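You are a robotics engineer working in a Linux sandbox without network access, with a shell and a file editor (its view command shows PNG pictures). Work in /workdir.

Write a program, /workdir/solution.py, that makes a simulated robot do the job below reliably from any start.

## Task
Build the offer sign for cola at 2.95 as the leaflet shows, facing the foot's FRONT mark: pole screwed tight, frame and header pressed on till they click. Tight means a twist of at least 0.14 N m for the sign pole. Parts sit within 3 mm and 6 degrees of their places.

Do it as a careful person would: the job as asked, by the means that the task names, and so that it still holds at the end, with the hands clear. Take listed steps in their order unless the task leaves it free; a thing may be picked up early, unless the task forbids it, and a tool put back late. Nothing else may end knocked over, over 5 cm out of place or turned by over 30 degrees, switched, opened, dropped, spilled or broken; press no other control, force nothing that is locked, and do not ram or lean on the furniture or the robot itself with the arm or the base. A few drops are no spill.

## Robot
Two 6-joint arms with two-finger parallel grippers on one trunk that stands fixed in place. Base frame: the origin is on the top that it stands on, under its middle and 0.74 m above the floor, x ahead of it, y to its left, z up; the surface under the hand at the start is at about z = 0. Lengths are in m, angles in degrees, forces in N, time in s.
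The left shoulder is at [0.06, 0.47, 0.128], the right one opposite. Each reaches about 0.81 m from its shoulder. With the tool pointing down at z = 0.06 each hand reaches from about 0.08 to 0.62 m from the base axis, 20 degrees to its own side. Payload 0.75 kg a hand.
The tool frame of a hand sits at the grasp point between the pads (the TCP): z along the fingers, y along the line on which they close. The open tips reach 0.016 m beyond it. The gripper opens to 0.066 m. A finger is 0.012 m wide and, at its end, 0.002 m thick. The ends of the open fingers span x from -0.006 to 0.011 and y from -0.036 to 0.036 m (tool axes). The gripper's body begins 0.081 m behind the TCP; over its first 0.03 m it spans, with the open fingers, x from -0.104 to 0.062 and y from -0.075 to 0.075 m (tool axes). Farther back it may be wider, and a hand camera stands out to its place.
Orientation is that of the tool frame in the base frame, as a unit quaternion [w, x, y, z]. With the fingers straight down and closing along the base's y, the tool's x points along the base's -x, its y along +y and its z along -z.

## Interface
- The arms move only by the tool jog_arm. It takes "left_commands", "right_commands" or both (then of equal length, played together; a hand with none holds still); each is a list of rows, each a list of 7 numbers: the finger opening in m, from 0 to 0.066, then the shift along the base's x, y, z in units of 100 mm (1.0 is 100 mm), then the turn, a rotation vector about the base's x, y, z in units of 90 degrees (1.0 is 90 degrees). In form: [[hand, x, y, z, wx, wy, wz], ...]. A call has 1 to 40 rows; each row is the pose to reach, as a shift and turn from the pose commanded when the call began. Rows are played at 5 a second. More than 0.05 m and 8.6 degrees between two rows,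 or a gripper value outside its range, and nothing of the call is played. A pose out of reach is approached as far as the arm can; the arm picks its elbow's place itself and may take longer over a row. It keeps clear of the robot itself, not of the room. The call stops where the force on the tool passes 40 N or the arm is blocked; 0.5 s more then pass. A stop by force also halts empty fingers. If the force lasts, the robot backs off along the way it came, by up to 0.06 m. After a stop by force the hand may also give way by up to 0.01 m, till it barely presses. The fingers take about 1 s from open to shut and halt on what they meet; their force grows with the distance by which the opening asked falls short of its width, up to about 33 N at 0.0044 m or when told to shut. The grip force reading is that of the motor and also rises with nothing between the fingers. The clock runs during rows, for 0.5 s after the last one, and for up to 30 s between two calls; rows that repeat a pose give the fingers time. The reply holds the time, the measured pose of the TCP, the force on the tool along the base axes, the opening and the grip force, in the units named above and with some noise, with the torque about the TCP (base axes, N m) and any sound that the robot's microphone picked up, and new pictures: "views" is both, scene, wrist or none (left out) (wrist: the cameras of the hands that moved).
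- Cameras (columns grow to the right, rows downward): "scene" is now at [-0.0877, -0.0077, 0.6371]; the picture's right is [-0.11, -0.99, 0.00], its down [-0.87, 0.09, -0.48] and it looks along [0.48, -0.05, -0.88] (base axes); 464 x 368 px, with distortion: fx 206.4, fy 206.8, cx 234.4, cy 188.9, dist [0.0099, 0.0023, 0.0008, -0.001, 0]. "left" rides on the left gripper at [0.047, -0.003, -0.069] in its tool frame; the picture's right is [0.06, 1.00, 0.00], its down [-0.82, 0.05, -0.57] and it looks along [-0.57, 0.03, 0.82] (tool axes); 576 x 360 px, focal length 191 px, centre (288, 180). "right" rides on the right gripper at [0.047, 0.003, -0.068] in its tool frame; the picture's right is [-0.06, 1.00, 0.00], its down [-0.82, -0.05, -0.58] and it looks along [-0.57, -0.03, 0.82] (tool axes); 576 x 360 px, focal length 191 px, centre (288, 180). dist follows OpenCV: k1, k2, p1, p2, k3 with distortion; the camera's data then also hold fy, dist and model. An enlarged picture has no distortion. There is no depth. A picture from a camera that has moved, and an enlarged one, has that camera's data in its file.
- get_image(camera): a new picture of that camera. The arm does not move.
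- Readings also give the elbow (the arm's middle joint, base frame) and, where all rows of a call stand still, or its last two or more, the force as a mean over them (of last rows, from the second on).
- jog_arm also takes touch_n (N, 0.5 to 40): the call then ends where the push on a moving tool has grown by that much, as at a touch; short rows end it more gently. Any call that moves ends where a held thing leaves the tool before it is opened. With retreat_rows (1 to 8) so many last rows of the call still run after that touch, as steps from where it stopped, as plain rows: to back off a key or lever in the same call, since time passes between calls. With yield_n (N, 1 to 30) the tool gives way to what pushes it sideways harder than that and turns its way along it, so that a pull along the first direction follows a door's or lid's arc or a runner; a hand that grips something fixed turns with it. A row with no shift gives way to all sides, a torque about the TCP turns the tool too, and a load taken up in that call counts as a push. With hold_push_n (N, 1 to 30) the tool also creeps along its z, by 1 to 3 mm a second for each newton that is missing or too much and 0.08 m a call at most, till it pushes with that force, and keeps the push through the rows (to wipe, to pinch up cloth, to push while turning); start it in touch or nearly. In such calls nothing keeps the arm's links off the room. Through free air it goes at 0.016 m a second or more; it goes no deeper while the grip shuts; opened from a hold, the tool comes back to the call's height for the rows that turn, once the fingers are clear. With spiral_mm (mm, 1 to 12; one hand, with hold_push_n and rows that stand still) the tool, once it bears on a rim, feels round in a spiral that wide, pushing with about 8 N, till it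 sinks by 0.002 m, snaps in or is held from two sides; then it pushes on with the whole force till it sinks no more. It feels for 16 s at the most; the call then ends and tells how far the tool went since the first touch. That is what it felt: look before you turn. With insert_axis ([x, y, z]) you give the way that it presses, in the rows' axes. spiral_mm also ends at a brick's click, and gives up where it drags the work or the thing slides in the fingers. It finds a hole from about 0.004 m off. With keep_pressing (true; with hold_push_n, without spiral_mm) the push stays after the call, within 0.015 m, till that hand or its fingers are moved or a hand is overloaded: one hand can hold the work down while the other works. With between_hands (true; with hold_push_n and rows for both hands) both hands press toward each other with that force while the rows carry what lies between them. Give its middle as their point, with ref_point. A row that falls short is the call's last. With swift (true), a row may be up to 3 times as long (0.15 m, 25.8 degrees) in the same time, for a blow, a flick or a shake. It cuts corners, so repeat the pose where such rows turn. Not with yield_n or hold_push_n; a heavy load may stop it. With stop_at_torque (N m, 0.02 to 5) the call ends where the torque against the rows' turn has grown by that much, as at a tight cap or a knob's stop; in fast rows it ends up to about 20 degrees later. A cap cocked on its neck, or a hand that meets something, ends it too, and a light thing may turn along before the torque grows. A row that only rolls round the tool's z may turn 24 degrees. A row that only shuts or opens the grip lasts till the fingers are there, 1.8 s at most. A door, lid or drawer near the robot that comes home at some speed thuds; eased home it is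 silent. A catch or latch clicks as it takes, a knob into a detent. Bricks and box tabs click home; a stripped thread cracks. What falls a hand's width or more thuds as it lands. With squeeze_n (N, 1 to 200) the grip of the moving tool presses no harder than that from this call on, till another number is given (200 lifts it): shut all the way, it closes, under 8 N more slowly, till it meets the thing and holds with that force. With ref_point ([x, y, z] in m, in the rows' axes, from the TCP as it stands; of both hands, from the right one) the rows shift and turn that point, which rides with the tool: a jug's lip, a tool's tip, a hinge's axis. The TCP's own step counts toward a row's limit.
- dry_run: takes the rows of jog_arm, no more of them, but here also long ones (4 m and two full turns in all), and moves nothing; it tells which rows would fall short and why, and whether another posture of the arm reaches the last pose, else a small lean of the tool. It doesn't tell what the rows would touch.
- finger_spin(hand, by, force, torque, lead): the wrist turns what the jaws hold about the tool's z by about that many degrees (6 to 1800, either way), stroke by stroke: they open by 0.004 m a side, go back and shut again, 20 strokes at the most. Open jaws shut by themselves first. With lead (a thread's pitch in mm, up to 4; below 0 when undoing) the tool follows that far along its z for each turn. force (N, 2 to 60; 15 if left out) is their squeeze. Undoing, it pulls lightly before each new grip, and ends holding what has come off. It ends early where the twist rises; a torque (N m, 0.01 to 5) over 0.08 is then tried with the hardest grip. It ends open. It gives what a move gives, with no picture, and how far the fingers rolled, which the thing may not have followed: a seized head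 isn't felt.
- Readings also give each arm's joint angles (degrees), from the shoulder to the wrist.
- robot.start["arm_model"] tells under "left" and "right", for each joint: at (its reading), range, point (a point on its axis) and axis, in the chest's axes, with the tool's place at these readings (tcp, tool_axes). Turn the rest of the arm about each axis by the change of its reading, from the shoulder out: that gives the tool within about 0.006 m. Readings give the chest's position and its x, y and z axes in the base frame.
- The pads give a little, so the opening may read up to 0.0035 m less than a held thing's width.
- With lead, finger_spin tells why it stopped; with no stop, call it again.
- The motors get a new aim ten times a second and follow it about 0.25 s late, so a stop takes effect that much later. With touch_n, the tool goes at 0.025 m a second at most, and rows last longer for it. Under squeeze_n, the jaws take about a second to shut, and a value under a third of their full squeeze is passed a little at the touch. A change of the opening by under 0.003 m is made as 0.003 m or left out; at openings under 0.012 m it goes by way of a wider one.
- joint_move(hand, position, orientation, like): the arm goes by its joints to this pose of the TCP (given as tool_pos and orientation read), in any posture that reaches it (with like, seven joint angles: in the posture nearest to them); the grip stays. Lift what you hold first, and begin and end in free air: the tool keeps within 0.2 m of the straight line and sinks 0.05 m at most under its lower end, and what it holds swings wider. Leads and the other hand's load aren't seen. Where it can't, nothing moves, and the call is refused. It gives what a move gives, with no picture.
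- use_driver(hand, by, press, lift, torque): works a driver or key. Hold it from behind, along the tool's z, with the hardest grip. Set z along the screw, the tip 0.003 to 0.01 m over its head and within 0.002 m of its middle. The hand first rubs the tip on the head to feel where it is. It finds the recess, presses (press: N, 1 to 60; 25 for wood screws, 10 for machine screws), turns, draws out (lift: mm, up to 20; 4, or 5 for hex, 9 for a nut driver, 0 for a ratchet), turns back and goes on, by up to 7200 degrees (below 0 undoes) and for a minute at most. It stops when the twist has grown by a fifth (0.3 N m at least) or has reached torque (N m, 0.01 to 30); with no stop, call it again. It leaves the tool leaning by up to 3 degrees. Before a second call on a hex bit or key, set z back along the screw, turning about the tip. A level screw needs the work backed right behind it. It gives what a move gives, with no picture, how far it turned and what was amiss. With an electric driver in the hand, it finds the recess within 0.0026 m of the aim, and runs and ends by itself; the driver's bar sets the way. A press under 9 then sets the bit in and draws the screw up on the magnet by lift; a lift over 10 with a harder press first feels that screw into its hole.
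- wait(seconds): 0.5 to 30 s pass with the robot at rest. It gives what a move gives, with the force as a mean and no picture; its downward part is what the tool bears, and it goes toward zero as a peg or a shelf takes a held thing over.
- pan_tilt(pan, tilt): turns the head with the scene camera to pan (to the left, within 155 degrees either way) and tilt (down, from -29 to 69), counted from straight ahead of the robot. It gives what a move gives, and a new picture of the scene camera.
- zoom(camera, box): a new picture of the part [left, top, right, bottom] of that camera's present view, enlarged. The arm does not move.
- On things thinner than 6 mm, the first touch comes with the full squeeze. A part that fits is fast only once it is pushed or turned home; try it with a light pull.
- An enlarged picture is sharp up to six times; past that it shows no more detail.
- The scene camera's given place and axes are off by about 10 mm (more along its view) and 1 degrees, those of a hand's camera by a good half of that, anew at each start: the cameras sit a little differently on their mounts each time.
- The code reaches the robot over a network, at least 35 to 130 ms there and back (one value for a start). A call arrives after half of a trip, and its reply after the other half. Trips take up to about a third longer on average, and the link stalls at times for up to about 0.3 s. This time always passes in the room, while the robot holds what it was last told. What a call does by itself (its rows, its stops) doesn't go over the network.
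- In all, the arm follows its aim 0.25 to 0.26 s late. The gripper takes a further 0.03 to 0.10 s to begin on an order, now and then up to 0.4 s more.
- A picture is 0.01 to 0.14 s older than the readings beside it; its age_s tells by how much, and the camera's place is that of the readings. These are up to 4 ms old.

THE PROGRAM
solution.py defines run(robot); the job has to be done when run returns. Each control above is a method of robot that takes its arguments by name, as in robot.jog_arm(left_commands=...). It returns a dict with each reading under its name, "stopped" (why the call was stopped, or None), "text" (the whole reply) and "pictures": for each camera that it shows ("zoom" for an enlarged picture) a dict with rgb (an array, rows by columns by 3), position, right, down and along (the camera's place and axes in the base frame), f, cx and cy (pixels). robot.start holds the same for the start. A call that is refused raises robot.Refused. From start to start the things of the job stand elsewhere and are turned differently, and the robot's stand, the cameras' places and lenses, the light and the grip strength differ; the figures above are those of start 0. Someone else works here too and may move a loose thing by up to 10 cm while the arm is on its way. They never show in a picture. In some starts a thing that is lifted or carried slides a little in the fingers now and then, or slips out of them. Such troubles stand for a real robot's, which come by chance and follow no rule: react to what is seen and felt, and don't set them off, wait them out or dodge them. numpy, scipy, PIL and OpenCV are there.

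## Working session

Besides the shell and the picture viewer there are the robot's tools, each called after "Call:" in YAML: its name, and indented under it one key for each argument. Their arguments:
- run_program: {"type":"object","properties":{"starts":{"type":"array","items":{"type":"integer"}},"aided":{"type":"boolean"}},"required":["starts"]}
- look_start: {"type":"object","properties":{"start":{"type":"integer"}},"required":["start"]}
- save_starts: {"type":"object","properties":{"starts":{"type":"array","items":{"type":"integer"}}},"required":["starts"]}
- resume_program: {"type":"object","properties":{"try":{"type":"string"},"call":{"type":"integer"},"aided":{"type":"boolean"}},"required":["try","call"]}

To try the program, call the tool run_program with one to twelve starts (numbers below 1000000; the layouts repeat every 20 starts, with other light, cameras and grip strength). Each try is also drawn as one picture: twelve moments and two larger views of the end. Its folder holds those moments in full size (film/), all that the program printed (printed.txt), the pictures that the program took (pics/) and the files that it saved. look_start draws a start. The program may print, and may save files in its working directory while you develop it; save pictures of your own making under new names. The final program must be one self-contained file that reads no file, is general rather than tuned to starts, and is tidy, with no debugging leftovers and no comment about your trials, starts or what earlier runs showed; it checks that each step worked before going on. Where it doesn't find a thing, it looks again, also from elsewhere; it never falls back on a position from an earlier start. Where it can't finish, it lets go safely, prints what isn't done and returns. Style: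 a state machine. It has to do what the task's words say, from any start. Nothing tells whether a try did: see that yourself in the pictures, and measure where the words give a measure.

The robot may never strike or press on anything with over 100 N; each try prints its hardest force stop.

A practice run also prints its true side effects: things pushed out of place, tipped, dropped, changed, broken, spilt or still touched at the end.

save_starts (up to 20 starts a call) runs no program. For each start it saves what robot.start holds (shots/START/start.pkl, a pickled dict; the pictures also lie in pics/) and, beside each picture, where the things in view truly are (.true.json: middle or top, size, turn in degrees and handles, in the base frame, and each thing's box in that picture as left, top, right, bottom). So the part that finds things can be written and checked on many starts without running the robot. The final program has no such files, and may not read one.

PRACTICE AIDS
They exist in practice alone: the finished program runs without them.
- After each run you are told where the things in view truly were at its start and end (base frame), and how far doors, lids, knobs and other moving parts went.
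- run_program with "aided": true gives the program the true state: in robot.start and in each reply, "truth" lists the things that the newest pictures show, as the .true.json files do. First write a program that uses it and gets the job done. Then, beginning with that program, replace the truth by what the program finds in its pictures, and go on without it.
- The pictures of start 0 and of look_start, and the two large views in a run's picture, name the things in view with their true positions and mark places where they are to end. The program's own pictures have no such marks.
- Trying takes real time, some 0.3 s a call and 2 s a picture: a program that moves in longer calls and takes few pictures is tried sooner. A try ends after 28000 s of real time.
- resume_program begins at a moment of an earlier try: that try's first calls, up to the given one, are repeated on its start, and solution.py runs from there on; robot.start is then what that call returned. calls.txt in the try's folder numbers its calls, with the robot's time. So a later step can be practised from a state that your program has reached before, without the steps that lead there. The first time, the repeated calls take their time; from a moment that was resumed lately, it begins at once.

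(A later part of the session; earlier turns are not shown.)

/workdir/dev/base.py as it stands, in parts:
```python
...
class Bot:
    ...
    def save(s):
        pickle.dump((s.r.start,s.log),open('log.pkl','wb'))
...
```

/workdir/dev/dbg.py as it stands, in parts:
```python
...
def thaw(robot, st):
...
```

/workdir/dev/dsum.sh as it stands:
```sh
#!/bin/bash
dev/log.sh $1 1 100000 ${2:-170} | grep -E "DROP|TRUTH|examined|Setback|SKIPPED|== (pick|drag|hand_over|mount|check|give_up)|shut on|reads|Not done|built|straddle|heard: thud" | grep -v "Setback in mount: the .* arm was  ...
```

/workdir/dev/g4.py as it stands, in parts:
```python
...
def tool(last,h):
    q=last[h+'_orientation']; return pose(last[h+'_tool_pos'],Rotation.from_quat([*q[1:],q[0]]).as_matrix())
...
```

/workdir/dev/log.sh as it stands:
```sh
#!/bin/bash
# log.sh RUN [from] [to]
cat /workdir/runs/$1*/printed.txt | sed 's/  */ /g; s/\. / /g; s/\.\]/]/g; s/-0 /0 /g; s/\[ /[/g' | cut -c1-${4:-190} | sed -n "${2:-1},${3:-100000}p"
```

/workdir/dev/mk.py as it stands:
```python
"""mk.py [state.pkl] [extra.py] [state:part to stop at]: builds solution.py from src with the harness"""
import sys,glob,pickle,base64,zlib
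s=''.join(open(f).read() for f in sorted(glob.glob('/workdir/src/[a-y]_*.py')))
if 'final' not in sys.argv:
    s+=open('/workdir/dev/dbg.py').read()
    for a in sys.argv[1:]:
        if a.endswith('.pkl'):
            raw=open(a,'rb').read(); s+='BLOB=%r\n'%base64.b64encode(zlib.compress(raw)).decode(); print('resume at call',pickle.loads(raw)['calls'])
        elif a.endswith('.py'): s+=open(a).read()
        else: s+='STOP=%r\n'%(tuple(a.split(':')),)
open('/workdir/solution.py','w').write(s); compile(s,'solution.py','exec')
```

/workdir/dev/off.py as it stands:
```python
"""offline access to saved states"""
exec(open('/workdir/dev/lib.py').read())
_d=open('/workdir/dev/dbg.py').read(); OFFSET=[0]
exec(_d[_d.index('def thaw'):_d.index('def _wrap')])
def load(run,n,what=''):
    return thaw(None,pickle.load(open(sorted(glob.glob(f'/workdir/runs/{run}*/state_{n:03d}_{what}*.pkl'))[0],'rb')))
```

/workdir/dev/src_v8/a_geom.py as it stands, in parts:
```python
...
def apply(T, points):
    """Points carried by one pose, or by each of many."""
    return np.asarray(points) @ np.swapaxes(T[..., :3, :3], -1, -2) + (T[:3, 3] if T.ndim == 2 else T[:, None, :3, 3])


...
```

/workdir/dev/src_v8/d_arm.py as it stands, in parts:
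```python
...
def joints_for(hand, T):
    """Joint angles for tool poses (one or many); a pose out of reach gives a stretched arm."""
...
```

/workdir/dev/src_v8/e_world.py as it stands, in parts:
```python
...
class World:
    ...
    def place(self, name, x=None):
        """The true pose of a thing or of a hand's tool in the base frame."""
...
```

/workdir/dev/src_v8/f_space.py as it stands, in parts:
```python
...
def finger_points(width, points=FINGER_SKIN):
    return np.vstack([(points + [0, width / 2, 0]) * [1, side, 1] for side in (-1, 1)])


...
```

Call:
resume_program:
  try: "037_start112"
  call: 367
  aided: true

```text
start 112: the program ran to its end; ended at 1121 s after 167 calls; force stops 0; side effects: none; picture: runs/038_start112/film.png
truly, at the start (base frame, m): sign foot middle [0.181, -0.011, 0.016], turned -36.0 degrees; cola tile middle [0.183, -0.216, 0.043], turned -101.0 degrees; number two tile middle [0.112, -0.296, 0.043], turned -101.0 degrees; number nine tile middle [0.062, -0.265, 0.043], turned -101.0 degrees; number five tile middle [0.131, -0.194, 0.043], turned -101.0 degrees; sign pole middle [0.035, 0.12, 0.013], turned 129.0 degrees; price frame middle [0.241, 0.212, 0.008], turned 102.0 degrees; sign header middle [0.339, 0.235, 0.019], turned -92.0 degrees; leaflet middle [0.496, -0.012, 0.133], turned -97.0 degrees; tea tile middle [0.168, -0.294, 0.043], turned -101.0 degrees; number seven tile middle [0.121, -0.245, 0.043], turned -101.0 degrees; tile holder middle [0.121, -0.245, 0.011], turned -101.0 degrees; number three tile middle [0.073, -0.206, 0.043], turned -101.0 degrees
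truly, at the end (base frame, m): sign foot middle [0.181, -0.011, 0.016], turned -36.0 degrees; cola tile middle [0.132, 0.025, 0.131], turned -36.0 degrees; number two tile middle [0.11, -0.298, 0.043], turned -101.0 degrees; number nine tile middle [0.06, -0.266, 0.043], turned -101.0 degrees; number five tile middle [0.129, -0.196, 0.043], turned -101.0 degrees; sign pole middle [0.181, -0.011, 0.055], turned 161.0 degrees; price frame middle [0.181, -0.011, 0.123], turned -36.0 degrees; sign header middle [0.339, 0.235, 0.019], turned -92.0 degrees; tea tile middle [0.166, -0.296, 0.043], turned -101.0 degrees; number seven tile middle [0.12, -0.247, 0.043], turned -101.0 degrees; tile holder middle [0.12, -0.247, 0.011], turned -101.0 degrees; number three tile middle [0.071, -0.207, 0.043], turned -101.0 degrees
left: [-3.2  3.5 -3.4] [1.1 1.4 0.2] [ 0.7 -0.2 -0.6] [ 0.9 -0.4 -0.7] [-0.6 -0.  -0.6] [ 0.  -0.1 -0.7  0.   0.1  0. ]
    #506 arrive left: [-1.2  1.1 -0.4] [-0.1  0.5  0.1] [-0.4  1.4 -0.2] [-1.2  0.4 -0.4] [ 0.5  0.5 -0.2] [ 0.  -0.2  0.7  0.   0.   0.1]
    #509 left sees foot: q 1.14 off [ 0.2  0.6 -1.2  0.2  0.1 -0. ] chi 0 
    #509 left sees frame: q 0.81 off [ 0.1 -0.   0.2 -0.1  0.   0.1] chi 0 
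    #509 left sees cola: q 0.75 off [ 0.7 -0.5 -1.1 -0.  -0.   0.1] chi 1 
    #512 right sees foot: q 0.96 off [-0.2  0.2  0.   0.1  0.   0.1] chi 1 
    #512 right sees frame: q 1.04 off [-0.7 -0.3  0.1  0.2 -0.1  0. ] chi 4 
    #512 right sees cola: q 1.05 off [ 0.5  1.2  0.  -0.2  0.2 -0.1] chi 5 
      frame on foot [-0.  -0.1  0.7  0.1 -0.   0.2]
    #512 MISPLACED [-0.3 -0.6 51.5 -0.2  0.   0.1] in hand [ 4.4  2.3  3.5 -2.1  1.  -0. ]
      there? True [-0.3 -0.6  0.5 -0.2  0.   0.1]
    #513 arrive left: [ 0.3 -0.2 -0.4  0.1 -0.   0.1]
    #514 push 0: off [-1.4  0.2  1.4 -0.3 -0.1  0. ] F [1.0, -7.4, 2.8]
    #517 left sees foot: q 1.14 off [ 0.1 -0.5 -0.5 -0.   0.1 -0. ] chi 0 
    #517 left sees frame: q 0.79 off [ 0.   0.1  0.2 -0.1 -0.  -0.1] chi 0 
    #517 left sees cola: q 0.63 off [ 0.7 -0.5 -0.8 -0.2 -0.3 -0.1] chi 1 
    #520 right sees foot: q 0.99 off [-0.3  0.5  0.1  0.  -0.   0.1] chi 1 
    #520 right sees frame: q 1.06 off [-0.6 -0.6  0.3  0.1 -0.2  0.1] chi 5 
    #520 right sees cola: q 1.09 off [-0.1  0.6 -0.1 -0.1  0.  -0. ] chi 1 
      frame on foot [-0.  -0.1  0.7  0.1 -0.   0.1]
    #520 MISPLACED [-1.1 -0.9 34.3 -0.2 -0.3  0.1] in hand [ 4.5  2.3  3.9 -2.1  1.1  0. ]
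== press cola #520 t=1095.1 cpu=179 
    #522 push -3: off [-1.4  1.3  0.2 -0.4 -0.  -0.2] F [-0.4, -0.6, 2.7]
== check cola #525 t=1104.3 cpu=179 
    #528 left sees foot: q 1.14 off [-0.2  0.5 -0.6  0.1  0.1 -0.1] chi 0 
    #528 left sees frame: q 0.77 off [ 0.1 -0.1 -0.1 -0.1  0.  -0. ] chi 0 
    #528 left sees cola: q 0.91 off [ 0.2  0.2  0.7 -0.2  0.  -0. ] chi 1 
    #531 right sees foot: q 0.99 off [-0.4 -0.3  0.   0.   0.  -0.1] chi 0 
    #531 right sees frame: q 1.02 off [-0.3 -0.7  0.1  0.2 -0.   0. ] chi 4 
    #531 right sees cola: q 1.04 off [-0.8  0.1  0.3  0.   0.  -0. ] chi 2 
      frame on foot [-0.  -0.1  0.7  0.1 -0.   0.1]
    #531 MISPLACED [-0.6  0.3  0.3 -0.3  0.1  0.1]  [-0.6  0.3  0.3 -0.3  0.1  0.1]
== pick two #534 t=1121.1 cpu=182 right pad [ 0.  0. 60.] z [ 0.  0. -1.] x [1. 0. 0.] open 24
Not done: two, nine, five, header.
```

```bash
cd /workdir; dev/dsum.sh 038_start112 175 | grep -v "== check\|== mount"
```

```text
 #381 examined cola by scene: best 0.78 flipped 0.78 elsewhere 0.48 on None mid [47.7 63.2 -1.7] z [-0.7 0.7 0 ] y [0 0.1 1 ] cpu 123
== drag cola #381 left pad [10.8 11.2 33.6] z [0.7 -0.8 -0.1] x [0 0 1] open 30
 #384 examined cola by left: best 0.69 flipped 0.61 elsewhere 0.00 on None mid [48.3 63 4 ] z [-0.7 0.7 0 ] y [0 0 1] cpu 141
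 #385 left reads cola: False turned [0 0 0]
 #386 left shut on 0.0 force 25.7
 #404 examined cola by scene: best 0.82 flipped 0.82 elsewhere 0.00 on None mid [92 144.3 1.8] z [-0.8 0.7 0 ] y [0 0 1] cpu 150
== pick cola #404 left pad [0 4.5 33 ] z [0 -1 0] x [0 0 -1] open 66
 #407 examined cola by left: best 1.06 flipped 0.98 elsewhere 0.00 on None mid [94.4 144.3 3.4] z [-0.7 0.7 0 ] y [0 0 1] cpu 158
 #408 left reads cola: False turned [0 0 0]
 #422 left shut on 65.0 force 29.6
== hand_over cola #425 right pad [0 0 60] z [-0.3 0 -1 ] x [-1 0 0.3] open 24
 #433 right reads cola: True turned [1.1 -55.2 -71.1]
== hand_over cola #433 right pad [-26 0 14] z [0.9 0 -0.5] x [0.5 0 0.9] open 24
 #455 right shut on 2.7 force 32.5
== hand_over cola #459 left pad [0 0 60] z [0 0 -1] x [1 0 0] open 24
 #480 left shut on 2.7 force 33.2
== pick two #534 right pad [0 0 60] z [0 0 -1] x [1 0 0] open 24
Not done: two, nine, five, header.
```

```bash
cd /workdir; python3 dev/mk.py dev/x_drop.py; cat > dev/dshort.sh <<'E'
#!/bin/bash
# one line per event, short
for r in runs/$1*; do echo "=== $r"; dev/log.sh $(basename $r) 1 100000 200 | grep -E "DROP|TRUTH|Setback|SKIPPED|== (drag|give_up)|Not done|built|Error" | grep -v "arm was stopped" | sed -E 's/ cpu=[0-9]*//; s/ t=[0-9.]*//; s/ yaw [-0-9.]+//; s/Setback in //; s/ pad .*//; s/\.[0-9]//g' | tr -d '\n' | sed 's/ #[0-9]* DROP/\n&/g' | cut -c1-900; echo; done
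E
chmod +x dev/dshort.sh; dev/dshort.sh 037
```

```text
=== runs/037_start112

 #49 DROP pole from [181 -13 116] #63 TRUTH pole [116 0 27] tilt 95 found
 #77 DROP pole from [106 1 62] #89 TRUTH pole [124 1 27] tilt 95 found
 #237 DROP frame from [249 206 59 ] #248 TRUTH frame [242 208 8] tilt 99 found
 #360 DROP cola from [139 21 195] #377 TRUTH cola [47 65 2] tilt 90 foundpick: the cola is not where it was. #406 TRUTH cola [47 65 2] tilt 90 foundchoose: the cola cannot be brought to its place from where it is. #418 TRUTH cola [47 65 2] tilt 90 foundpick: the cola lies otherwise than it seemed.choose: the cola cannot be brought to its place from where it is. #479 TRUTH cola [47 65 2] tilt 90 foundpick: the cola is not where it was. #555 TRUTH cola [47 65 2] tilt 90 NOT FOUNDsurvey: no camera shows the cola. #566 TRUTH cola [47 65 2] tilt 90 foundpick: the cola lies otherwise than it seemed.choose: the cola cannot be brought to its place from where it is. #643 TRUTH cola [47 65 2] tilt 90 NOT FOUNDsurvey: no camera shows the cola. #708 TRUTH cola [47 65 2] tilt 90 NOT FOUNDsurvey: no camera shows the cola. #789 TRUTH cola [47 65 2] tilt 90 NOT FOUNDsurvey: no camera shows the cola.== g
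 #821 DROP two from [183 -6 193] #836 TRUTH two [257 264 2] tilt 90 found
 #950 DROP nine from [64 -262 97] #963 TRUTH nine [55 -298 38] tilt 90 foundhand_over: the nine is not where it was.hand_over: the print of the nine does not show.
 #1116 DROP five from [133 -199 62] #1128 TRUTH five [129 -199 43] tilt 0 found
 #1205 DROP header from [339 237 37] #1216 TRUTH header [340 234 19] tilt 0 foundThe sign is built.
```

Call:
run_program:
  starts: [114,101,103]
  aided: true

```text
start 114: the program ran to its end; ended at 2249 s after 1055 calls; force stops 0; side effects: none; picture: runs/039_start114/film.png
truly, at the start (base frame, m): sign foot middle [0.215, 0.029, 0.016], turned -169.0 degrees; cola tile middle [0.282, -0.186, 0.043], turned -102.0 degrees; number two tile middle [0.209, -0.265, 0.043], turned -102.0 degrees; number nine tile middle [0.16, -0.231, 0.043], turned -102.0 degrees; number five tile middle [0.231, -0.163, 0.043], turned -102.0 degrees; sign pole middle [0.239, 0.198, 0.013], turned -96.0 degrees; price frame middle [0.241, 0.368, 0.008], turned -113.0 degrees; sign header middle [0.358, 0.271, 0.019], turned -84.0 degrees; leaflet middle [0.498, 0.02, 0.133], turned -89.0 degrees; number seven tile middle [0.22, -0.214, 0.043], turned -102.0 degrees; tea tile middle [0.265, -0.264, 0.043], turned -102.0 degrees; number three tile middle [0.173, -0.173, 0.043], turned -102.0 degrees; tile holder middle [0.22, -0.214, 0.011], turned -102.0 degrees
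truly, at the end (base frame, m): sign foot middle [0.208, 0.04, 0.016], turned -176.0 degrees; cola tile middle [0.268, 0.044, 0.131], turned -177.0 degrees; number two tile middle [0.213, 0.041, 0.131], turned -177.0 degrees; number nine tile middle [0.169, 0.038, 0.131], turned -177.0 degrees; number five tile middle [0.131, 0.036, 0.131], turned -177.0 degrees; sign pole middle [0.208, 0.04, 0.055], turned -124.0 degrees; price frame middle [0.208, 0.04, 0.123], turned -177.0 degrees; sign header middle [0.208, 0.04, 0.176], turned -177.0 degrees; tea tile middle [0.259, -0.269, 0.043], turned -103.0 degrees; number seven tile middle [0.214, -0.218, 0.043], turned -103.0 degrees; tile holder middle [0.214, -0.218, 0.011], turned -103.0 degrees; number three tile middle [0.167, -0.177, 0.043], turned -103.0 degrees
.4 -1.7] [ 1.1  2.1 -1.2] [-0.1 -0.5  0.7  0.1  0.1  0. ]
    #1025 arrive left: [ 1.2 -0.9 -1.6] [-0.4 -0.6  1.5] [-0.6 -1.  -0.8] [ 1.   1.1 -0.9] [-1.4 -0.8  0.9] [-0.5  0.1 -0.  -0.2 -0.  -0.3]
    #1028 left sees foot: q 0.99 off [ 0.7  0.2 -1.9  0.1 -0.2  0. ] chi 1 
    #1028 left sees frame: q 0.95 off [-0.  -0.3 -0.1  0.2 -0.1 -0.2] chi 1 
    #1028 left sees header: q 0.88 off [-0.7 -0.4 -2.8  0.   0.8  0. ] chi 9 
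    #1031 right sees foot: q 0.00 off [0. 0. 0. 0. 0. 0.] chi 0 REJECTED
    #1031 right sees frame: q 0.87 off [ 0.1  0.2 -0.   0.2  0.   0.1] chi 1 
    #1031 right sees header: q 0.73 off [ 0.1 -0.  -2.4  0.1 -0.5  0.1] chi 3 
      frame on foot [-0.  -0.1  0.8 -0.  -0.1 -0.8]
    #1031 MISPLACED [ 0.4 -0.4 12.2 -0.  -0.1 -0.1] in hand [-1.1 -0.1  8.3 -0.  -0.6 -0.3]
      there? True [ 0.4 -0.4 -2.8 -0.  -0.1 -0.1]
    #1035 arrive left: [ 0.3 -0.9  0.3] [ 0.3 -1.4 -1.6] [-0.2  0.8 -1. ] [ 0.1 -0.1  0.7 -0.   0.  -0. ]
    #1036 push -6: off [-0.6  1.6  1.2 -0.3 -0.3  0. ] F [0.8, -1.0, 9.1]
    #1039 left sees foot: q 0.99 off [ 0.3  0.9 -1.6  0.2 -0.1  0.2] chi 2 
    #1039 left sees frame: q 0.96 off [-0.   0.1 -0.  -0.   0.  -0.2] chi 0 
    #1039 left sees header: q 0.87 off [-0.4 -0.2 -0.5  0.   0.8 -0. ] chi 2 
    #1042 right sees foot: q 0.00 off [0. 0. 0. 0. 0. 0.] chi 0 REJECTED
    #1042 right sees frame: q 0.87 off [ 0.2 -0.   0.1  0.1 -0.1  0.1] chi 1 
    #1042 right sees header: q 1.12 off [ 0.1  0.2 -0.3  0.  -0.4 -0. ] chi 0 
      frame on foot [-0.  -0.1  0.8 -0.  -0.1 -1. ]
    #1042 MISPLACED [ 0.5 -0.9  1.3  0.3  0.1 -0. ] in hand [-0.8 -0.2  9.  -0.  -0.5 -0.3]
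== press header #1042 t=2226.9 cpu=595 
    #1044 jog_arm t=2231.4 stopped=None | heard: snap
    #1044 push -12: off [-0.1  1.   0.2 -0.3  0.   0.1] F [2.3, -4.2, 13.9]
== check header #1047 t=2236.0 cpu=595 
    #1050 left sees foot: q 0.87 off [-0.1 -1.  -0.8 -0.1 -0.1 -0.1] chi 1 
    #1050 left sees frame: q 0.95 off [ 0.  -0.1 -0.1  0.  -0.   0.1] chi 0 
    #1050 left sees header: q 0.97 off [-0.3  0.2  0.3 -0.3  0.5 -0.1] chi 2 
    #1053 right sees foot: q 0.00 off [0. 0. 0. 0. 0. 0.] chi 0 REJECTED
    #1053 right sees frame: q 0.87 off [ 0.2 -0.3  0.1  0.1  0.   0. ] chi 1 
    #1053 right sees header: q 1.14 off [-0.   0.4 -0.1  0.  -0.1  0. ] chi 0 
      frame on foot [-0.  -0.1  0.8 -0.  -0.1 -0.9]
    #1053 MISPLACED [ 0.  -0.2  0.4  0.1  0.  -0.1]  [ 0.  -0.2  0.4  0.1  0.  -0.1]
== finish  #1053 t=2239.4 cpu=597 
The sign is built.

start 101: the program ran to its end; ended at 1698 s after 428 calls; force stops 0; side effects: none; picture: runs/039_start101/film.png
truly, at the start (base frame, m): sign foot middle [0.175, 0.051, 0.016], turned 173.0 degrees; cola tile middle [0.235, -0.106, 0.043], turned -69.0 degrees; number two tile middle [0.217, -0.211, 0.043], turned -69.0 degrees; number nine tile middle [0.157, -0.21, 0.043], turned -69.0 degrees; number five tile middle [0.18, -0.114, 0.043], turned -69.0 degrees; sign pole middle [0.16, 0.184, 0.013], turned 30.0 degrees; price frame middle [0.257, 0.246, 0.042], turned -78.0 degrees; sign header middle [0.369, 0.277, 0.019], turned -84.0 degrees; tea tile middle [0.264, -0.181, 0.043], turned -69.0 degrees; number seven tile middle [0.198, -0.163, 0.043], turned -69.0 degrees; leaflet middle [0.527, -0.028, 0.133], turned -84.0 degrees; tile holder middle [0.198, -0.163, 0.011], turned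 -69.0 degrees; number three tile middle [0.136, -0.154, 0.043], turned -69.0 degrees
truly, at the end (base frame, m): sign foot middle [0.175, 0.051, 0.016], turned 173.0 degrees; cola tile middle [0.235, -0.106, 0.043], turned -69.0 degrees; number two tile middle [0.217, -0.211, 0.043], turned -69.0 degrees; number nine tile middle [0.157, -0.21, 0.043], turned -69.0 degrees; number five tile middle [0.18, -0.114, 0.043], turned -69.0 degrees; sign pole middle [-0.182, 0.325, 0.013], turned -165.0 degrees; price frame middle [0.257, 0.246, 0.042], turned -78.0 degrees; sign header middle [0.369, 0.277, 0.019], turned -84.0 degrees; tea tile middle [0.264, -0.181, 0.043], turned -69.0 degrees; number seven tile middle [0.198, -0.163, 0.043], turned -69.0 degrees; tile holder middle [0.198, -0.163, 0.011], turned -69.0 degrees; number three tile middle [0.136, -0.154, 0.043], turned -69.0 degrees
1. ] cpu 932
    #412 left sees foot: q 0.00 off [0. 0. 0. 0. 0. 0.] chi 0 REJECTED
    #412 left sees holder: q 0.00 off [0. 0. 0. 0. 0. 0.] chi 0 REJECTED
    #412 left sees frame: q 0.00 off [0. 0. 0. 0. 0. 0.] chi 0 REJECTED
    #412 left sees header: q 0.00 off [0. 0. 0. 0. 0. 0.] chi 0 REJECTED
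    #412 examined pole by left: best 0.23 flipped 0.10 elsewhere 0.18 on None mid [  42.6 -333.9   34. ] z [-0.5  0.7  0.4] y [-0.8 -0.6  0. ] cpu 938
    #415 left sees foot: q 1.02 off [-0.1 -0.2  1.5 -0.1  0.   0.3] chi 0 
    #415 left sees holder: q 0.79 off [-0.2 -1.3 -0.3  0.  -0.  -0.1] chi 0 
    #415 left sees frame: q 0.94 off [-1.3  0.3 -0.3 -0.   0.   0.5] chi 0 
    #415 left sees header: q 0.00 off [0. 0. 0. 0. 0. 0.] chi 0 REJECTED
    #415 examined pole by left: best 0.16 flipped 0.00 elsewhere 0.11 on None mid [177.2 127.8  11.1] z [ 0.9 -0.3 -0.1] y [0.3 0.9 0. ] cpu 950
    #419 right sees foot: q 1.03 off [-0.5 -0.   0.4 -0.   0.2  0.2] chi 0 
    #419 right sees holder: q 0.91 off [-0.9  2.5 -0.1  0.   0.   0.4] chi 2 
    #419 right sees frame: q 1.03 off [ 0.3  1.4  0.1 -0.  -0.1 -0.1] chi 1 
    #419 right sees header: q 0.92 off [ 1.9  2.   0.   0.  -0.1 -0.1] chi 1 
    #419 examined pole by right: best 0.13 flipped 0.05 elsewhere 0.08 on None mid [136.7 135.9  29.4] z [ 0.  -0.1 -1. ] y [1.  0.1 0. ] cpu 962
    #422 right sees foot: q 0.95 off [-0.8 -0.6 -1.8 -0.1  0.1 -0. ] chi 0 
    #422 right sees holder: q 0.84 off [ 0.4  1.1 -0.9  0.1  0.1 -0. ] chi 1 
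    #422 right sees frame: q 0.00 off [0. 0. 0. 0. 0. 0.] chi 0 REJECTED
    #422 right sees header: q 0.00 off [0. 0. 0. 0. 0. 0.] chi 0 REJECTED
    #422 examined pole by right: best 0.06 flipped 0.00 elsewhere 0.04 on None mid [ 261.  -141.5   56.9] z [ 0.2 -0.1 -1. ] y [-0.9  0.4 -0.3] cpu 974
    #426 left sees foot: q 0.99 off [ 0.3  3.4 -1.5  0.3 -0.1 -0.4] chi 1 
    #426 left sees holder: q 0.79 off [-3.2  0.1 -0.2 -0.2  0.2 -0.1] chi 2 
    #426 left sees frame: q 0.00 off [0. 0. 0. 0. 0. 0.] chi 0 REJECTED
    #426 left sees header: q 0.00 off [0. 0. 0. 0. 0. 0.] chi 0 REJECTED
    #426 examined pole by left: best 0.11 flipped 0.00 elsewhere 0.05 on None mid [ 294.2 -211.1   29.6] z [ 0.3 -1.  -0.1] y [ 0.8  0.3 -0.5] cpu 986
    #426 TRUTH pole [-182.  325.   13.] yaw -165.0 tilt 95 NOT FOUND
Setback in survey: no camera shows the pole.
== give_up pole #426 t=1681.2 cpu=986 
== finish pole #428 t=1698.0 cpu=986 
Not done: pole, frame, cola, two, nine, five, header.

start 103: the program ran to its end; ended at 2245 s after 1133 calls; force stops 0; side effects: none; picture: runs/039_start103/film.png
truly, at the start (base frame, m): sign foot middle [0.263, -0.104, 0.016], turned -92.0 degrees; cola tile middle [0.373, -0.271, 0.043], turned -66.0 degrees; number two tile middle [0.359, -0.377, 0.043], turned -66.0 degrees; number nine tile middle [0.3, -0.379, 0.043], turned -66.0 degrees; number five tile middle [0.318, -0.282, 0.043], turned -66.0 degrees; sign pole middle [0.118, -0.047, 0.013], turned 48.0 degrees; price frame middle [0.275, 0.15, 0.042], turned -90.0 degrees; sign header middle [0.407, 0.133, 0.008], turned -100.0 degrees; number three tile middle [0.276, -0.324, 0.043], turned -66.0 degrees; number seven tile middle [0.338,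 -0.33, 0.043], turned -66.0 degrees; tea tile middle [0.405, -0.344, 0.043], turned -66.0 degrees; tile holder middle [0.338, -0.33, 0.011], turned -66.0 degrees; leaflet middle [0.595, -0.153, 0.133], turned -90.0 degrees
truly, at the end (base frame, m): sign foot middle [0.263, -0.104, 0.016], turned -92.0 degrees; cola tile middle [0.265, -0.044, 0.131], turned -92.0 degrees; number two tile middle [0.264, -0.098, 0.131], turned -92.0 degrees; number nine tile middle [0.262, -0.143, 0.131], turned -92.0 degrees; number five tile middle [0.261, -0.181, 0.131], turned -92.0 degrees; sign pole middle [0.263, -0.104, 0.055], turned -165.0 degrees; price frame middle [0.263, -0.104, 0.123], turned -92.0 degrees; sign header middle [0.263, -0.104, 0.176], turned -92.0 degrees; number seven tile middle [0.332, -0.331, 0.043], turned -65.0 degrees; tea tile middle [0.396, -0.345, 0.043], turned -65.0 degrees; number three tile middle [0.267, -0.328, 0.043], turned -65.0 degrees; tile holder middle [0.329, -0.332, 0.011], turned -65.0 degrees
 49.5 -0.6 -4.2 -0.1] in hand [ 1.4  0.2 -0.8  0.1 -0.8 -0.3]
    #1104 arrive right: [0.2 2.2 0.1] [1.  0.1 0.1] [-0.   0.5  1. ] [-0.2 -0.   0.1  0.   0.1 -0. ]
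    #1106 arrive right: [-0.1 -0.7 -0.1] [ 0.3  0.3 -0.7  0.2 -0.   0.3]
    #1109 right sees foot: q 0.98 off [ 0.4  0.1  0.3 -0.  -0.1  0.1] chi 0 
    #1109 right sees frame: q 0.00 off [0. 0. 0. 0. 0. 0.] chi 0 REJECTED
    #1109 right sees header: q 0.88 off [ 0.1  0.1 -0.2  0.1  0.   0.2] chi 1 
    #1112 left sees foot: q 0.99 off [ 0.4 -0.2  0.  -0.  -0.1 -0. ] chi 1 
    #1112 left sees frame: q 1.01 off [ 0.2  0.2  0.1 -0.  -0.  -0. ] chi 1 
    #1112 left sees header: q 1.03 off [ 0.5  0.7  0.5 -0.2 -0.   0.2] chi 2 
      frame on foot [-0.  -0.3  0.8  0.2 -0.   0.3]
    #1112 MISPLACED [-0.2  0.4 13.8  0.1 -0.3  0.5] in hand [ 2.2  0.3 -0.9  0.  -0.9 -0.5]
      there? True [-0.2  0.4 -1.2  0.1 -0.3  0.5]
    #1113 arrive right: [-0.   0.5 -0.6  0.1 -0.1  0.3]
    #1114 push -6: off [ 0.5 -0.3  0.9  0.1 -0.   0.1] F [-1.0, 1.7, 15.0]
    #1117 right sees foot: q 0.98 off [ 0.2 -0.2  0.  -0.1 -0.   0.1] chi 0 
    #1117 right sees frame: q 0.00 off [0. 0. 0. 0. 0. 0.] chi 0 REJECTED
    #1117 right sees header: q 0.88 off [ 0.2  0.2 -0.4  0.2  0.   0.2] chi 2 
    #1120 left sees foot: q 0.99 off [ 0.1 -0.1  0.  -0.  -0.   0. ] chi 0 
    #1120 left sees frame: q 1.05 off [ 0.1  0.1 -0.1  0.  -0.  -0.1] chi 0 
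    #1120 left sees header: q 1.13 off [ 0.2 -0.3  0.  -0.4 -0.4 -0. ] chi 1 
      frame on foot [-0.1 -0.3  0.8  0.2 -0.   0.3]
    #1120 MISPLACED [-0.1  0.7  1.1  0.5  0.1  0.2] in hand [ 2.1  0.5 -0.9 -0.3 -1.2 -0.7]
== press header #1120 t=2223.3 cpu=569 
    #1122 jog_arm t=2227.9 stopped=None | heard: snap
    #1122 push -12: off [ 0.4 -0.3  0.1 -0.  -0.1  0.2] F [2.9, 4.7, 16.4]
== check header #1125 t=2232.3 cpu=569 
    #1128 right sees foot: q 0.88 off [-0.1  0.2  0.5 -0.  -0.   0. ] chi 0 
    #1128 right sees frame: q 0.04 off [ 0.1  0.  -0.  -0.   0.   1.8] chi 1 REJECTED
    #1128 right sees header: q 0.97 off [ 0.6 -0.  -0.3  0.1  0.3  0.3] chi 1 
    #1131 left sees foot: q 0.99 off [-0.4 -0.1 -0.   0.   0.  -0. ] chi 0 
    #1131 left sees frame: q 1.05 off [ 0.   0.1 -0.1  0.  -0.  -0.3] chi 0 
    #1131 left sees header: q 1.11 off [ 0.3 -0.2  0.1 -0.1 -0.2 -0.1] chi 1 
      frame on foot [-0.1 -0.3  0.8  0.2  0.   0.3]
    #1131 MISPLACED [ 0.1  0.3  0.1  0.  -0.1  0.2]  [ 0.1  0.3  0.1  0.  -0.1  0.2]
== finish  #1131 t=2235.5 cpu=572 
The sign is built.
```

```bash
cd /workdir; dev/dshort.sh 039 | cut -c1-500; ls runs/039_start101/chg*png; grep "changes at" runs/039_start101/printed.txt | head -5
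```

```text
=== runs/039_start101
 #49 TRUTH pole [253 127 13] tilt 95 found
 #98 DROP pole from [160 56 125 ] #113 TRUTH pole [34 61 13] tilt 95 found
 #129 DROP pole from [30 69 36] #141 TRUTH pole [26 71 13] tilt 95 found #204 TRUTH pole [-182 325 13] tilt 95 NOT FOUNDsurvey: no camera shows the pole. #264 TRUTH pole [-182 325 13] tilt 95 NOT FOUNDsurvey: no camera shows the pole. #322 TRUTH pole [-182 325 13] tilt 95 NOT FOUNDsurvey: no camera shows the pole. #373 TRUTH pole [-182 325 13] tilt 95 NOT FOUNDsurvey: no camera shows the pole. #426 TRUTH pole [-182 325 13] tilt 95 NOT FOUNDsurvey: no camera shows the pole.== give_up pole #426 No

=== runs/039_start103

 #36 DROP pole from [267 -92 233] #48 TRUTH pole [438 17 13] tilt 95 foundpick: the pole is not where it was. #99 TRUTH pole [443 17 13] tilt 94 found
 #114 DROP pole from [437 10 19] #126 TRUTH pole [439 10 13] tilt 94 foundmount: the pole is not where it was. #232 TRUTH pole [359 -87 13] tilt 95 found
 #450 DROP frame from [270 -99 172] #463 TRUTH frame [263 -104 124] tilt 0 found
 #507 DROP cola from [379 -267 70] #520 TRUTH cola [370 -271 43] tilt 0 found
 #595 DROP two from [369 -374 83] #607 TRUTH two [348 -364 43] tilt 51 foundhand_over: the print of the two does not show.hand_over: the print of the two does not show.
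 #753 DROP nine from [267 -140 185] #767 TRUTH nine [262 -143 131] tilt 0 found
 #793 DROP five from [305 -187 267] #805 TRUTH five [251 -238 2] tilt 90 found== drag five #805 right #826 TRUTH five [251 -238 2] tilt 90 found== drag five #826 right #847 TRUTH five [233 -240 2] tilt 90 found== drag five #847 right #868 TRUTH five [233 -240 2] tilt 90 found== drag five #868 rightdrag: the right arm fell short.== drag five #883 right #904 TRUTH five [160 -238 2] tilt 90 found
 #1043 DROP header from [408 142 42] #1054 TRUTH header [403 136 8] tilt 90 foundThe sign is built.

=== runs/039_start114

 #33 DROP pole from [245 190 51] #44 TRUTH pole [238 172 13] tilt 95 found
 #59 DROP pole from [149 108 74] #71 TRUTH pole [119 90 13] tilt 95 found #125 TRUTH pole [380 135 13] tilt 95 found== drag pole #125 left #146 TRUTH pole [388 134 13] tilt 95 found== drag pole #146 left #165 TRUTH pole [293 175 13] tilt 94 found
 #330 DROP frame from [226 29 204] #342 TRUTH frame [296 131 15] tilt 108 found
 #438 DROP cola from [296 -4 177] #449 TRUTH cola [309 -90 2] tilt 90 found== drag cola #449 right #470 TRUTH cola [330 -65 2] tilt 90 found== drag cola #470 right #492 TRUTH cola [296 -61 2] tilt 90 found
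 #665 DROP two from [212 38 217] #680 TRUTH two [233 -52 2] tilt 90 found
 #789 DROP nine from [161 -235 73] #803 TRUTH nine [150 -258 38] tilt 90 found
 #929 DROP five from [135 32 244] #955 TRUTH five [131 36 131] tilt 0 found
 #975 DROP header from [360 292 47] #986 TRUTH header [363 287 19] tilt 0 foundThe sign is built.

runs/039_start101/chg_043.png
runs/039_start101/chg_106.png
runs/039_start101/chg_135.png
runs/039_start101/chg_161.png
runs/039_start101/chg_207.png
runs/039_start101/chg_265.png
runs/039_start101/chg_323.png
runs/039_start101/chg_376.png
    #43 changes at [498.7 540.2  15.8] [425.1 487.2  33.5] [203.5 134.3 107.6]
    #106 changes at [ 484.6 -518.8   18.4] [ 413.4 -528.    63. ] [ 402.9 -426.7   15.5] [156.4 162.7  65. ] [37.5 37.5 65.9] [ 34.8 346.8  10.7] [  36.3 -358.1   11.4]
    #135 changes at [ 405.6 -421.7   17.9] [154.  165.   66.6] [31.5 57.2 61. ] [ 34.2 348.8  10.7]
    #161 changes at [ 418.1 -189.5   13.3] [ 412.3 -520.8   17. ] [ 400.2 -423.8   18.8] [154.3 165.2  66.4]
    #207 changes at [ 483.8 -452.9   14.1] [ 409.7 -133.1   13.4] [ 410.7 -535.1   28.8] [ 407.9 -481.9   14.7] [155.  165.5  65. ] [ 32.8 349.6  10.8] [  44.3 -349.3   24. ] [  37.7 -307.    12.9]
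```

```bash
cd /workdir; dev/log.sh 039_start101 1 100000 190 | awk '/#141 TRUTH/,/#161 /' | grep -v "q 0.00" | cut -c1-190; echo; dev/log.sh 039_start101 1 100000 190 | awk '/== pick pole #2/,/#49 TRUTH/' | grep -v "q 0.00" | cut -c1-190 | head -24; ls runs/039_start101/*_1[45][0-9]_*jpg
```

```text
 #141 TRUTH pole [26 71 13] yaw 20.0 tilt 95 found
== pick pole #141 t=329.0 cpu=167 left pad [0 0 44] z [0.7 0 -0.7] x [0.7 0 0.7] open 42
 #144 left sees foot: q 0.94 off [1.2 -1.1 1.9 0.1 -0.5 -0.1] chi 0 
 #144 left sees holder: q 0.62 off [0.4 -1.4 0.1 0.1 0.1 -0.7] chi 1 
 #144 examined pole by left: best 0.75 flipped 0.00 elsewhere 0.36 on None mid [18.3 78.3 11.5] z [-0.6 0.8 -0.1] y [-0.8 -0.6 0 ] cpu 173
 #144 left sees pole: q 0.67 off [0.8 -0.9 -0.4 -0.3 -0.2 0.5] chi 0 
 #147 left sees pole: q 0.60 off [0 0.4 0 0.3 0.1 0.1] chi 1 
 there? False [1.8 2.7 -26.3 0.1 0 0.2]
 #149 arrive left: [-2.7 -3 0.2] [-0.2 -0.1 1 0.3 0 0.2]
 #151 left sees pole: q 0.60 off [-0.1 0.1 -0.3 0.1 0.1 0 ] chi 0 
 there? True [-0.5 -0.4 1.1 0.3 -0.2 0.2]
 #153 left shut on 20.7 force 32.5
 #156 left sees pole: q 0.15 off [-1 1.2 -2.8 4 2.9 -0.1] chi 2 REJECTED
== mount pole #156 t=366.3 cpu=176 left pad [0.4 0 43.6] z [0.7 0 -0.7] x [0.7 0 0.7] open 42
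 #157 jog_arm t=368.8 stopped=stopped in row 1 (left hand): the held thing left the tool; the commanded pose is now the measured one | 
Setback in mount: the left arm was stopped.
== recover pole #157 t=368.8 cpu=176 
== survey pole #160 t=375.9 cpu=176 
 #161 changes at [418.1 -189.5 13.3] [412.3 -520.8 17 ] [400.2 -423.8 18.8] [154.3 165.2 66.4]

== pick pole #22 t=8.1 cpu=27 left pad [0 0 44] z [1 0 -0.3] x [-0.3 0 -1 ] open 42
 #25 examined pole by left: best 0.79 flipped 0.45 elsewhere 0.36 on None mid [164.7 185.5 18.5] z [0.8 0.6 -0.1] y [-0.6 0.8 0 ] cpu 31
 #25 left sees pole: q 0.70 off [0.8 0.3 8.3 -1.2 1.8 0 ] chi 3 
 #28 left sees pole: q 0.71 off [0.6 1.8 0.4 -0.3 0.3 0.1] chi 2 
 there? False [2.1 1.3 -28.2 -0.3 -0.8 -0.1]
 #31 arrive left: [0.7 2.3 0.4] [-0.4 1.1 0.5] [0.6 0.8 0.2 0.1 -0.3 -0.2]
 #33 left sees pole: q 0.72 off [0.3 -0.2 0 -0.1 0 0.1] chi 0 
 there? True [0.9 1.1 1 0 -0.2 0.3]
 #35 left shut on 20.7 force 33.1
 ARMED pole 115
 #38 left sees pole: q 0.75 off [0.5 0.3 0.5 -0.3 0.4 0 ] chi 0 
== mount pole #38 t=63.5 cpu=33 left pad [0.2 0 43.4] z [1 0 -0.3] x [-0.3 0 -1 ] open 42
 #39 jog_arm t=67.6 stopped=stopped in row 8 (left hand): the held thing left the tool; the commanded pose is now the measured one | 
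Setback in mount: the left arm was stopped.
== recover pole #39 t=67.6 cpu=33 
== survey pole #42 t=73.3 cpu=33 
 #43 changes at [498.7 540.2 15.8] [425.1 487.2 33.5] [203.5 134.3 107.6]
 #44 scene sees foot: q 1.16 off [-0.1 0.2 0.3 -0.1 -0.2 0 ] chi 0 
 #44 scene sees holder: q 0.80 off [0.2 0.2 0.1 -0.1 0 0 ] chi 0 
 #44 scene sees frame: q 0.88 off [0 0 0.1 0.1 0.2 0 ] chi 0 
 #45 scene sees foot: q 1.17 off [-0.1 -0.1 0.2 0 0 0 ] chi 0 
 #45 scene sees frame: q 1.09 off [0 0 0 0.1 0.1 0 ] chi 0 
 #45 scene sees header: q 0.97 off [0.2 0 0 0 0 0 ] chi 0 
 #49 examined pole by scene: best 0.79 flipped 0.00 elsewhere 0.46 on None mid [268.5 110.7 11.2] z [0.8 -0.6 -0.1] y [-0.6 -0.8 0 ] cpu 52
runs/039_start101/fit_141_scene_pole.jpg
runs/039_start101/fit_144_left_foot.jpg
runs/039_start101/fit_144_left_frame.jpg
runs/039_start101/fit_144_left_header.jpg
runs/039_start101/fit_144_left_holder.jpg
runs/039_start101/fit_144_left_pole.jpg
runs/039_start101/fit_147_left_pole.jpg
runs/039_start101/fit_151_left_pole.jpg
runs/039_start101/fit_156_left_pole.jpg
runs/039_start101/rum_141_scene_pole.jpg
runs/039_start101/rum_144_left_pole.jpg
```

```bash
cd /workdir; python3 - <<'E'
from PIL import Image
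a=Image.open('runs/039_start101/chg_161.png'); b=Image.open('runs/039_start101/fit_156_left_pole.jpg'); c=Image.open('runs/039_start101/fit_151_left_pole.jpg')
W=Image.new('RGB',(1392,374+360)); W.paste(a,(0,0)); W.paste(c,(0,374)); W.paste(b,(600,374)); W.save('pics/m.png')
E
```

```text
(no output)
```

View /workdir/pics/m.png

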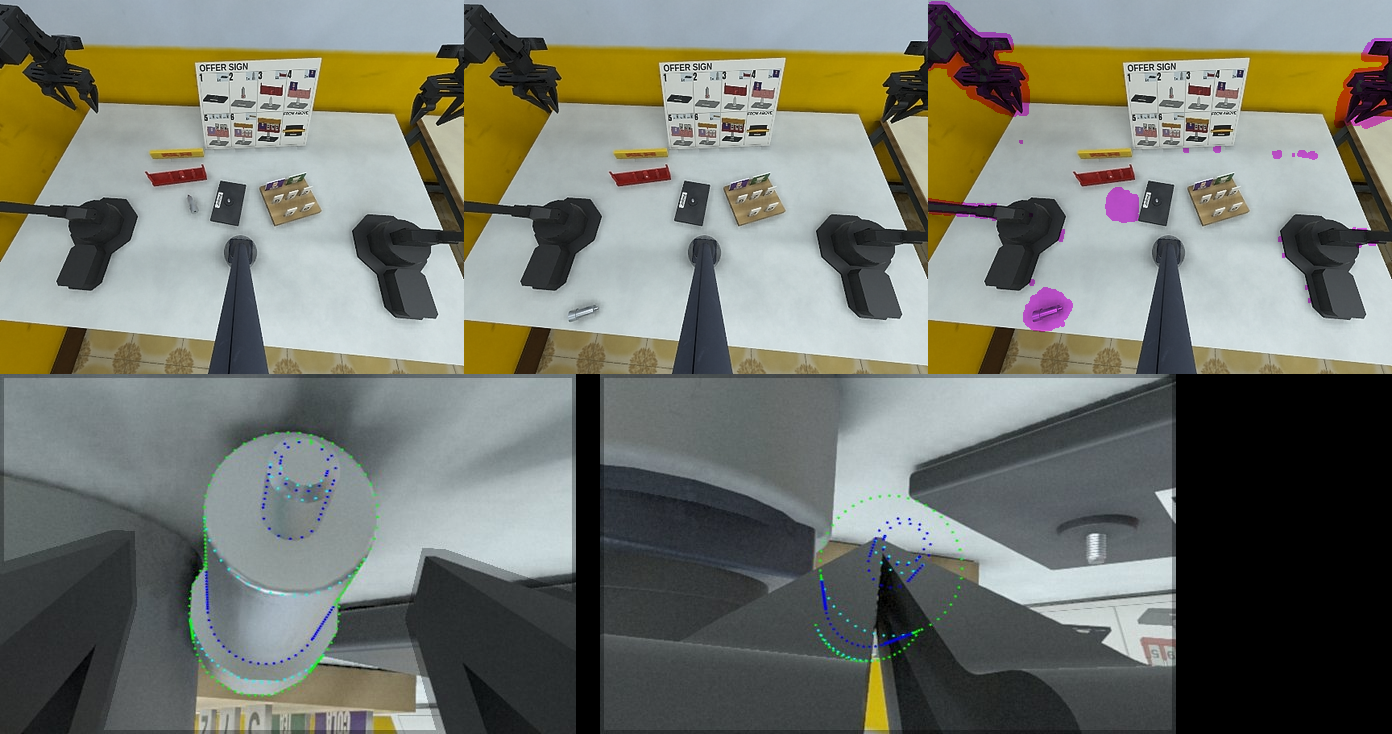

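```bash
cd /workdir; export OMP_NUM_THREADS=1 OPENBLAS_NUM_THREADS=1; dev/log.sh 039_start103 1 100000 190 | awk '/#805 TRUTH/,/#904 TRUTH/' | grep -E "drag|arrive|TRUTH|examined|stopped|Setback" | cut -c1-170; python3 - <<'E'
exec(open('/workdir/dev/off.py').read())
np.set_printoptions(precision=1,suppress=True,linewidth=200)
for run in ('039_start103','039_start114'):
  for f in sorted(glob.glob(f'runs/{run}/state_*_drag_*')):
    job=thaw(None,pickle.load(open(f,'rb'))); s=job.step; w=job.world; T=w.place(job.part); tool=T@s.grasp.T; tips=apply(tool,finger_points(0)); low=tips[tips[:,2].argmin()]
    print(f[-26:],'mid',apply(T,SHAPES[job.part].corners.mean(0))*1e3,'low',low*1e3,'shift',s.T[:2,3]*1e3,'z',tool[:3,2],'y',tool[:3,1],'q',joints_for(s.hand,tool)/DEG)
E
grep -n "" runs/039_start103/calls.txt | sed -n 808,824p | cut -c1-200
```

```text
 #805 TRUTH five [251 -238 2] yaw -31.0 tilt 90 found
== drag five #805 t=1553.3 cpu=421 right pad [6.8 13.4 31.9] z [-0.5 -0.7 0.4] x [-0.8 0.6 0.1] open 30
 #808 examined five by right: best 0.77 flipped 0.69 elsewhere 0.00 on None mid [260.2 -236.5 4.8] z [0.5 0.9 0 ] y [0 0 1] cpu 426
 #813 arrive right: [-0.2 3.6 -0.3] [-0.8 3.5 -0.2] [-0.2 1.2 -0.7 -0.1 -0.2 0.5]
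 #826 examined five by scene: best 0.94 flipped 0.94 elsewhere 0.00 on None mid [262 -235.3 2 ] z [0.5 0.9 0 ] y [0 0 1] cpu 432
 #826 TRUTH five [251 -238 2] yaw -31.0 tilt 90 found
== drag five #826 t=1607.4 cpu=439 right pad [-0.7 12.6 29.7] z [-0.4 -0.9 0.4] x [-0.6 0.5 0.6] open 30
 #829 examined five by right: best 0.99 flipped 0.91 elsewhere 0.00 on None mid [262 -234.2 1.5] z [0.5 0.9 0 ] y [0 0 1] cpu 443
 #834 arrive right: [-3.5 4.1 1.4] [-2.8 1.8 1.6] [-0.8 1.3 0.1 -0.1 -0.1 0.4]
 #847 examined five by scene: best 0.97 flipped 0.97 elsewhere 0.00 on None mid [243.8 -236.7 1.7] z [0.5 0.9 0 ] y [0 0 1] cpu 450
 #847 TRUTH five [233 -240 2] yaw -31.0 tilt 90 found
== drag five #847 t=1661.4 cpu=456 right pad [1.7 13.2 38.4] z [-0.4 -0.8 0.4] x [-0.8 0.5 0.3] open 30
 #850 examined five by right: best 0.99 flipped 0.91 elsewhere 0.00 on None mid [243 -235.5 0.8] z [0.5 0.9 0 ] y [0 0 1] cpu 461
 #855 arrive right: [-1.2 4.5 0.3] [-0.8 3.2 0.6] [-1 1.4 0.1 -0.1 -0.4 0.2]
 #868 examined five by scene: best 0.96 flipped 0.96 elsewhere 0.65 on None mid [244.2 -237.1 1.2] z [0.5 0.9 0 ] y [0 0 1] cpu 479
 #868 TRUTH five [233 -240 2] yaw -31.0 tilt 90 found
== drag five #868 t=1715.4 cpu=486 right pad [4.6 12.9 28.4] z [-0.2 -0.9 0.4] x [-0.9 0.4 0.3] open 30
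 #871 examined five by right: best 0.93 flipped 0.85 elsewhere 0.00 on None mid [243.5 -236.5 1.4] z [0.5 0.9 0 ] y [0 0 1] cpu 491
 #876 arrive right: [-1.5 5.9 0.6] [-1.1 2.4 0.5] [-0.6 1.2 0.7 -0.1 -0.2 0.3]
 #879 jog_arm t=1771.8 stopped=None | right hand out of reach, approached as far as the arm can: row 25 (row 25: the arm would meet the robot's body; short by 0.007 m and
Setback in drag: the right arm fell short.
== drag five #883 t=1781.2 cpu=498 right pad [-11.1 13.1 33.6] z [-0.4 -0.8 0.4] x [-0.7 0.5 0.4] open 30
 #886 examined five by right: best 1.07 flipped 0.99 elsewhere 0.00 on None mid [219.9 -240.2 2.3] z [0.5 0.9 0 ] y [0 0 1] cpu 502
 #890 arrive right: [-2.1 2.5 2.9] [-1.1 1.9 1.5 -0.5 -0.5 0.1]
 #904 examined five by scene: best 0.94 flipped 0.94 elsewhere 0.00 on None mid [171.7 -236.5 0.3] z [0.5 0.9 0 ] y [0 0 1] cpu 508
 #904 TRUTH five [160 -238 2] yaw -30.0 tilt 90 found
03/state_805_drag_five.pkl mid [ 262.5 -234.8    2.2] low [ 255.4 -233.6    4.2] shift [-134.8    0.8] z [ 0.7  0.1 -0.7] y [-0.2 -0.9 -0.3] q [ 75.9   2.8 145.4 -72.1  41.4 -24.3]
03/state_826_drag_five.pkl mid [ 262.3 -234.7    2.1] low [ 260.4 -242.5    4.1] shift [-102.    -8.2] z [ 0.5  0.1 -0.9] y [ 0.2 -1.  -0. ] q [ 64.3  -3.3 146.  -56.9  27.1 -79.1]
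03/state_847_drag_five.pkl mid [ 243.8 -236.7    1.7] low [ 243.2 -233.4    3.7] shift [-116.8   34.8] z [ 0.5  0.2 -0.8] y [-0.  -1.  -0.2] q [ 69.8  -3.5 147.5 -63.   28.9 -50.5]
03/state_868_drag_five.pkl mid [ 244.1 -237.     1.4] low [ 234.4 -240.3    3.5] shift [-130.4  -22.5] z [ 0.4  0.2 -0.9] y [-0.  -1.  -0.2] q [ 63.5  -7.2 148.3 -43.1  22.4 -72.8]
03/state_883_drag_five.pkl mid [ 243.5 -236.5    1.5] low [ 251.9 -244.4    3.5] shift [-117.2   10.3] z [ 0.5  0.2 -0.8] y [ 0.1 -1.  -0.2] q [ 65.9  -5.1 149.9 -67.5  25.2 -56.3]
14/state_125_drag_pole.pkl mid [385.5 121.4  12.5] low [372.4 149.2  29.1] shift [-91.3  40.6] z [ 0.7  0.3 -0.7] y [-0.2 -0.8 -0.6] q [-66.3  27.2 102.   55.1  65.8 107.7]
14/state_146_drag_pole.pkl mid [383.7 118.2  17.5] low [386.5 144.2  30.3] shift [-93.7  47.4] z [ 0.5 -0.2 -0.9] y [0.9 0.  0.5] q [-51.2  14.4 113.   27.6  28.2  19. ]
14/state_449_drag_cola.pkl mid [310.6 -95.7  -1.6] low [297.9 -98.5   0.6] shift [22.5 20.7] z [-0.1 -0.  -1. ] y [ 1.   0.1 -0.1] q [ 56.3  26.8  93.6   1.7  64.  139.9]
14/state_470_drag_cola.pkl mid [333.3 -70.4  -2.1] low [338.8 -76.4  -0.2] shift [-35.7   3.1] z [-0.   0.1 -1. ] y [ 0.2 -1.  -0.1] q [  54.1   30.9   86.7    4.3   60.7 -141.7]
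808:808 1572.7 s zoom
809:809 1577.3 s zoom
810:810 1578.7 s jog_arm
811:811 1582.2 s jog_arm
812:812 1585.6 s jog_arm
813:813 1588.9 s jog_arm
814:814 1590.5 s jog_arm
815:815 1591.7 s jog_arm
816:816 1598.0 s jog_arm
817:817 1599.4 s jog_arm
818:818 1601.9 s jog_arm
819:819 1607.4 s jog_arm
820:820 1607.5 s zoom
821:821 1608.0 s zoom
822:822 1612.9 s zoom
823:823 1612.9 s zoom
824:824 1613.0 s zoom
```

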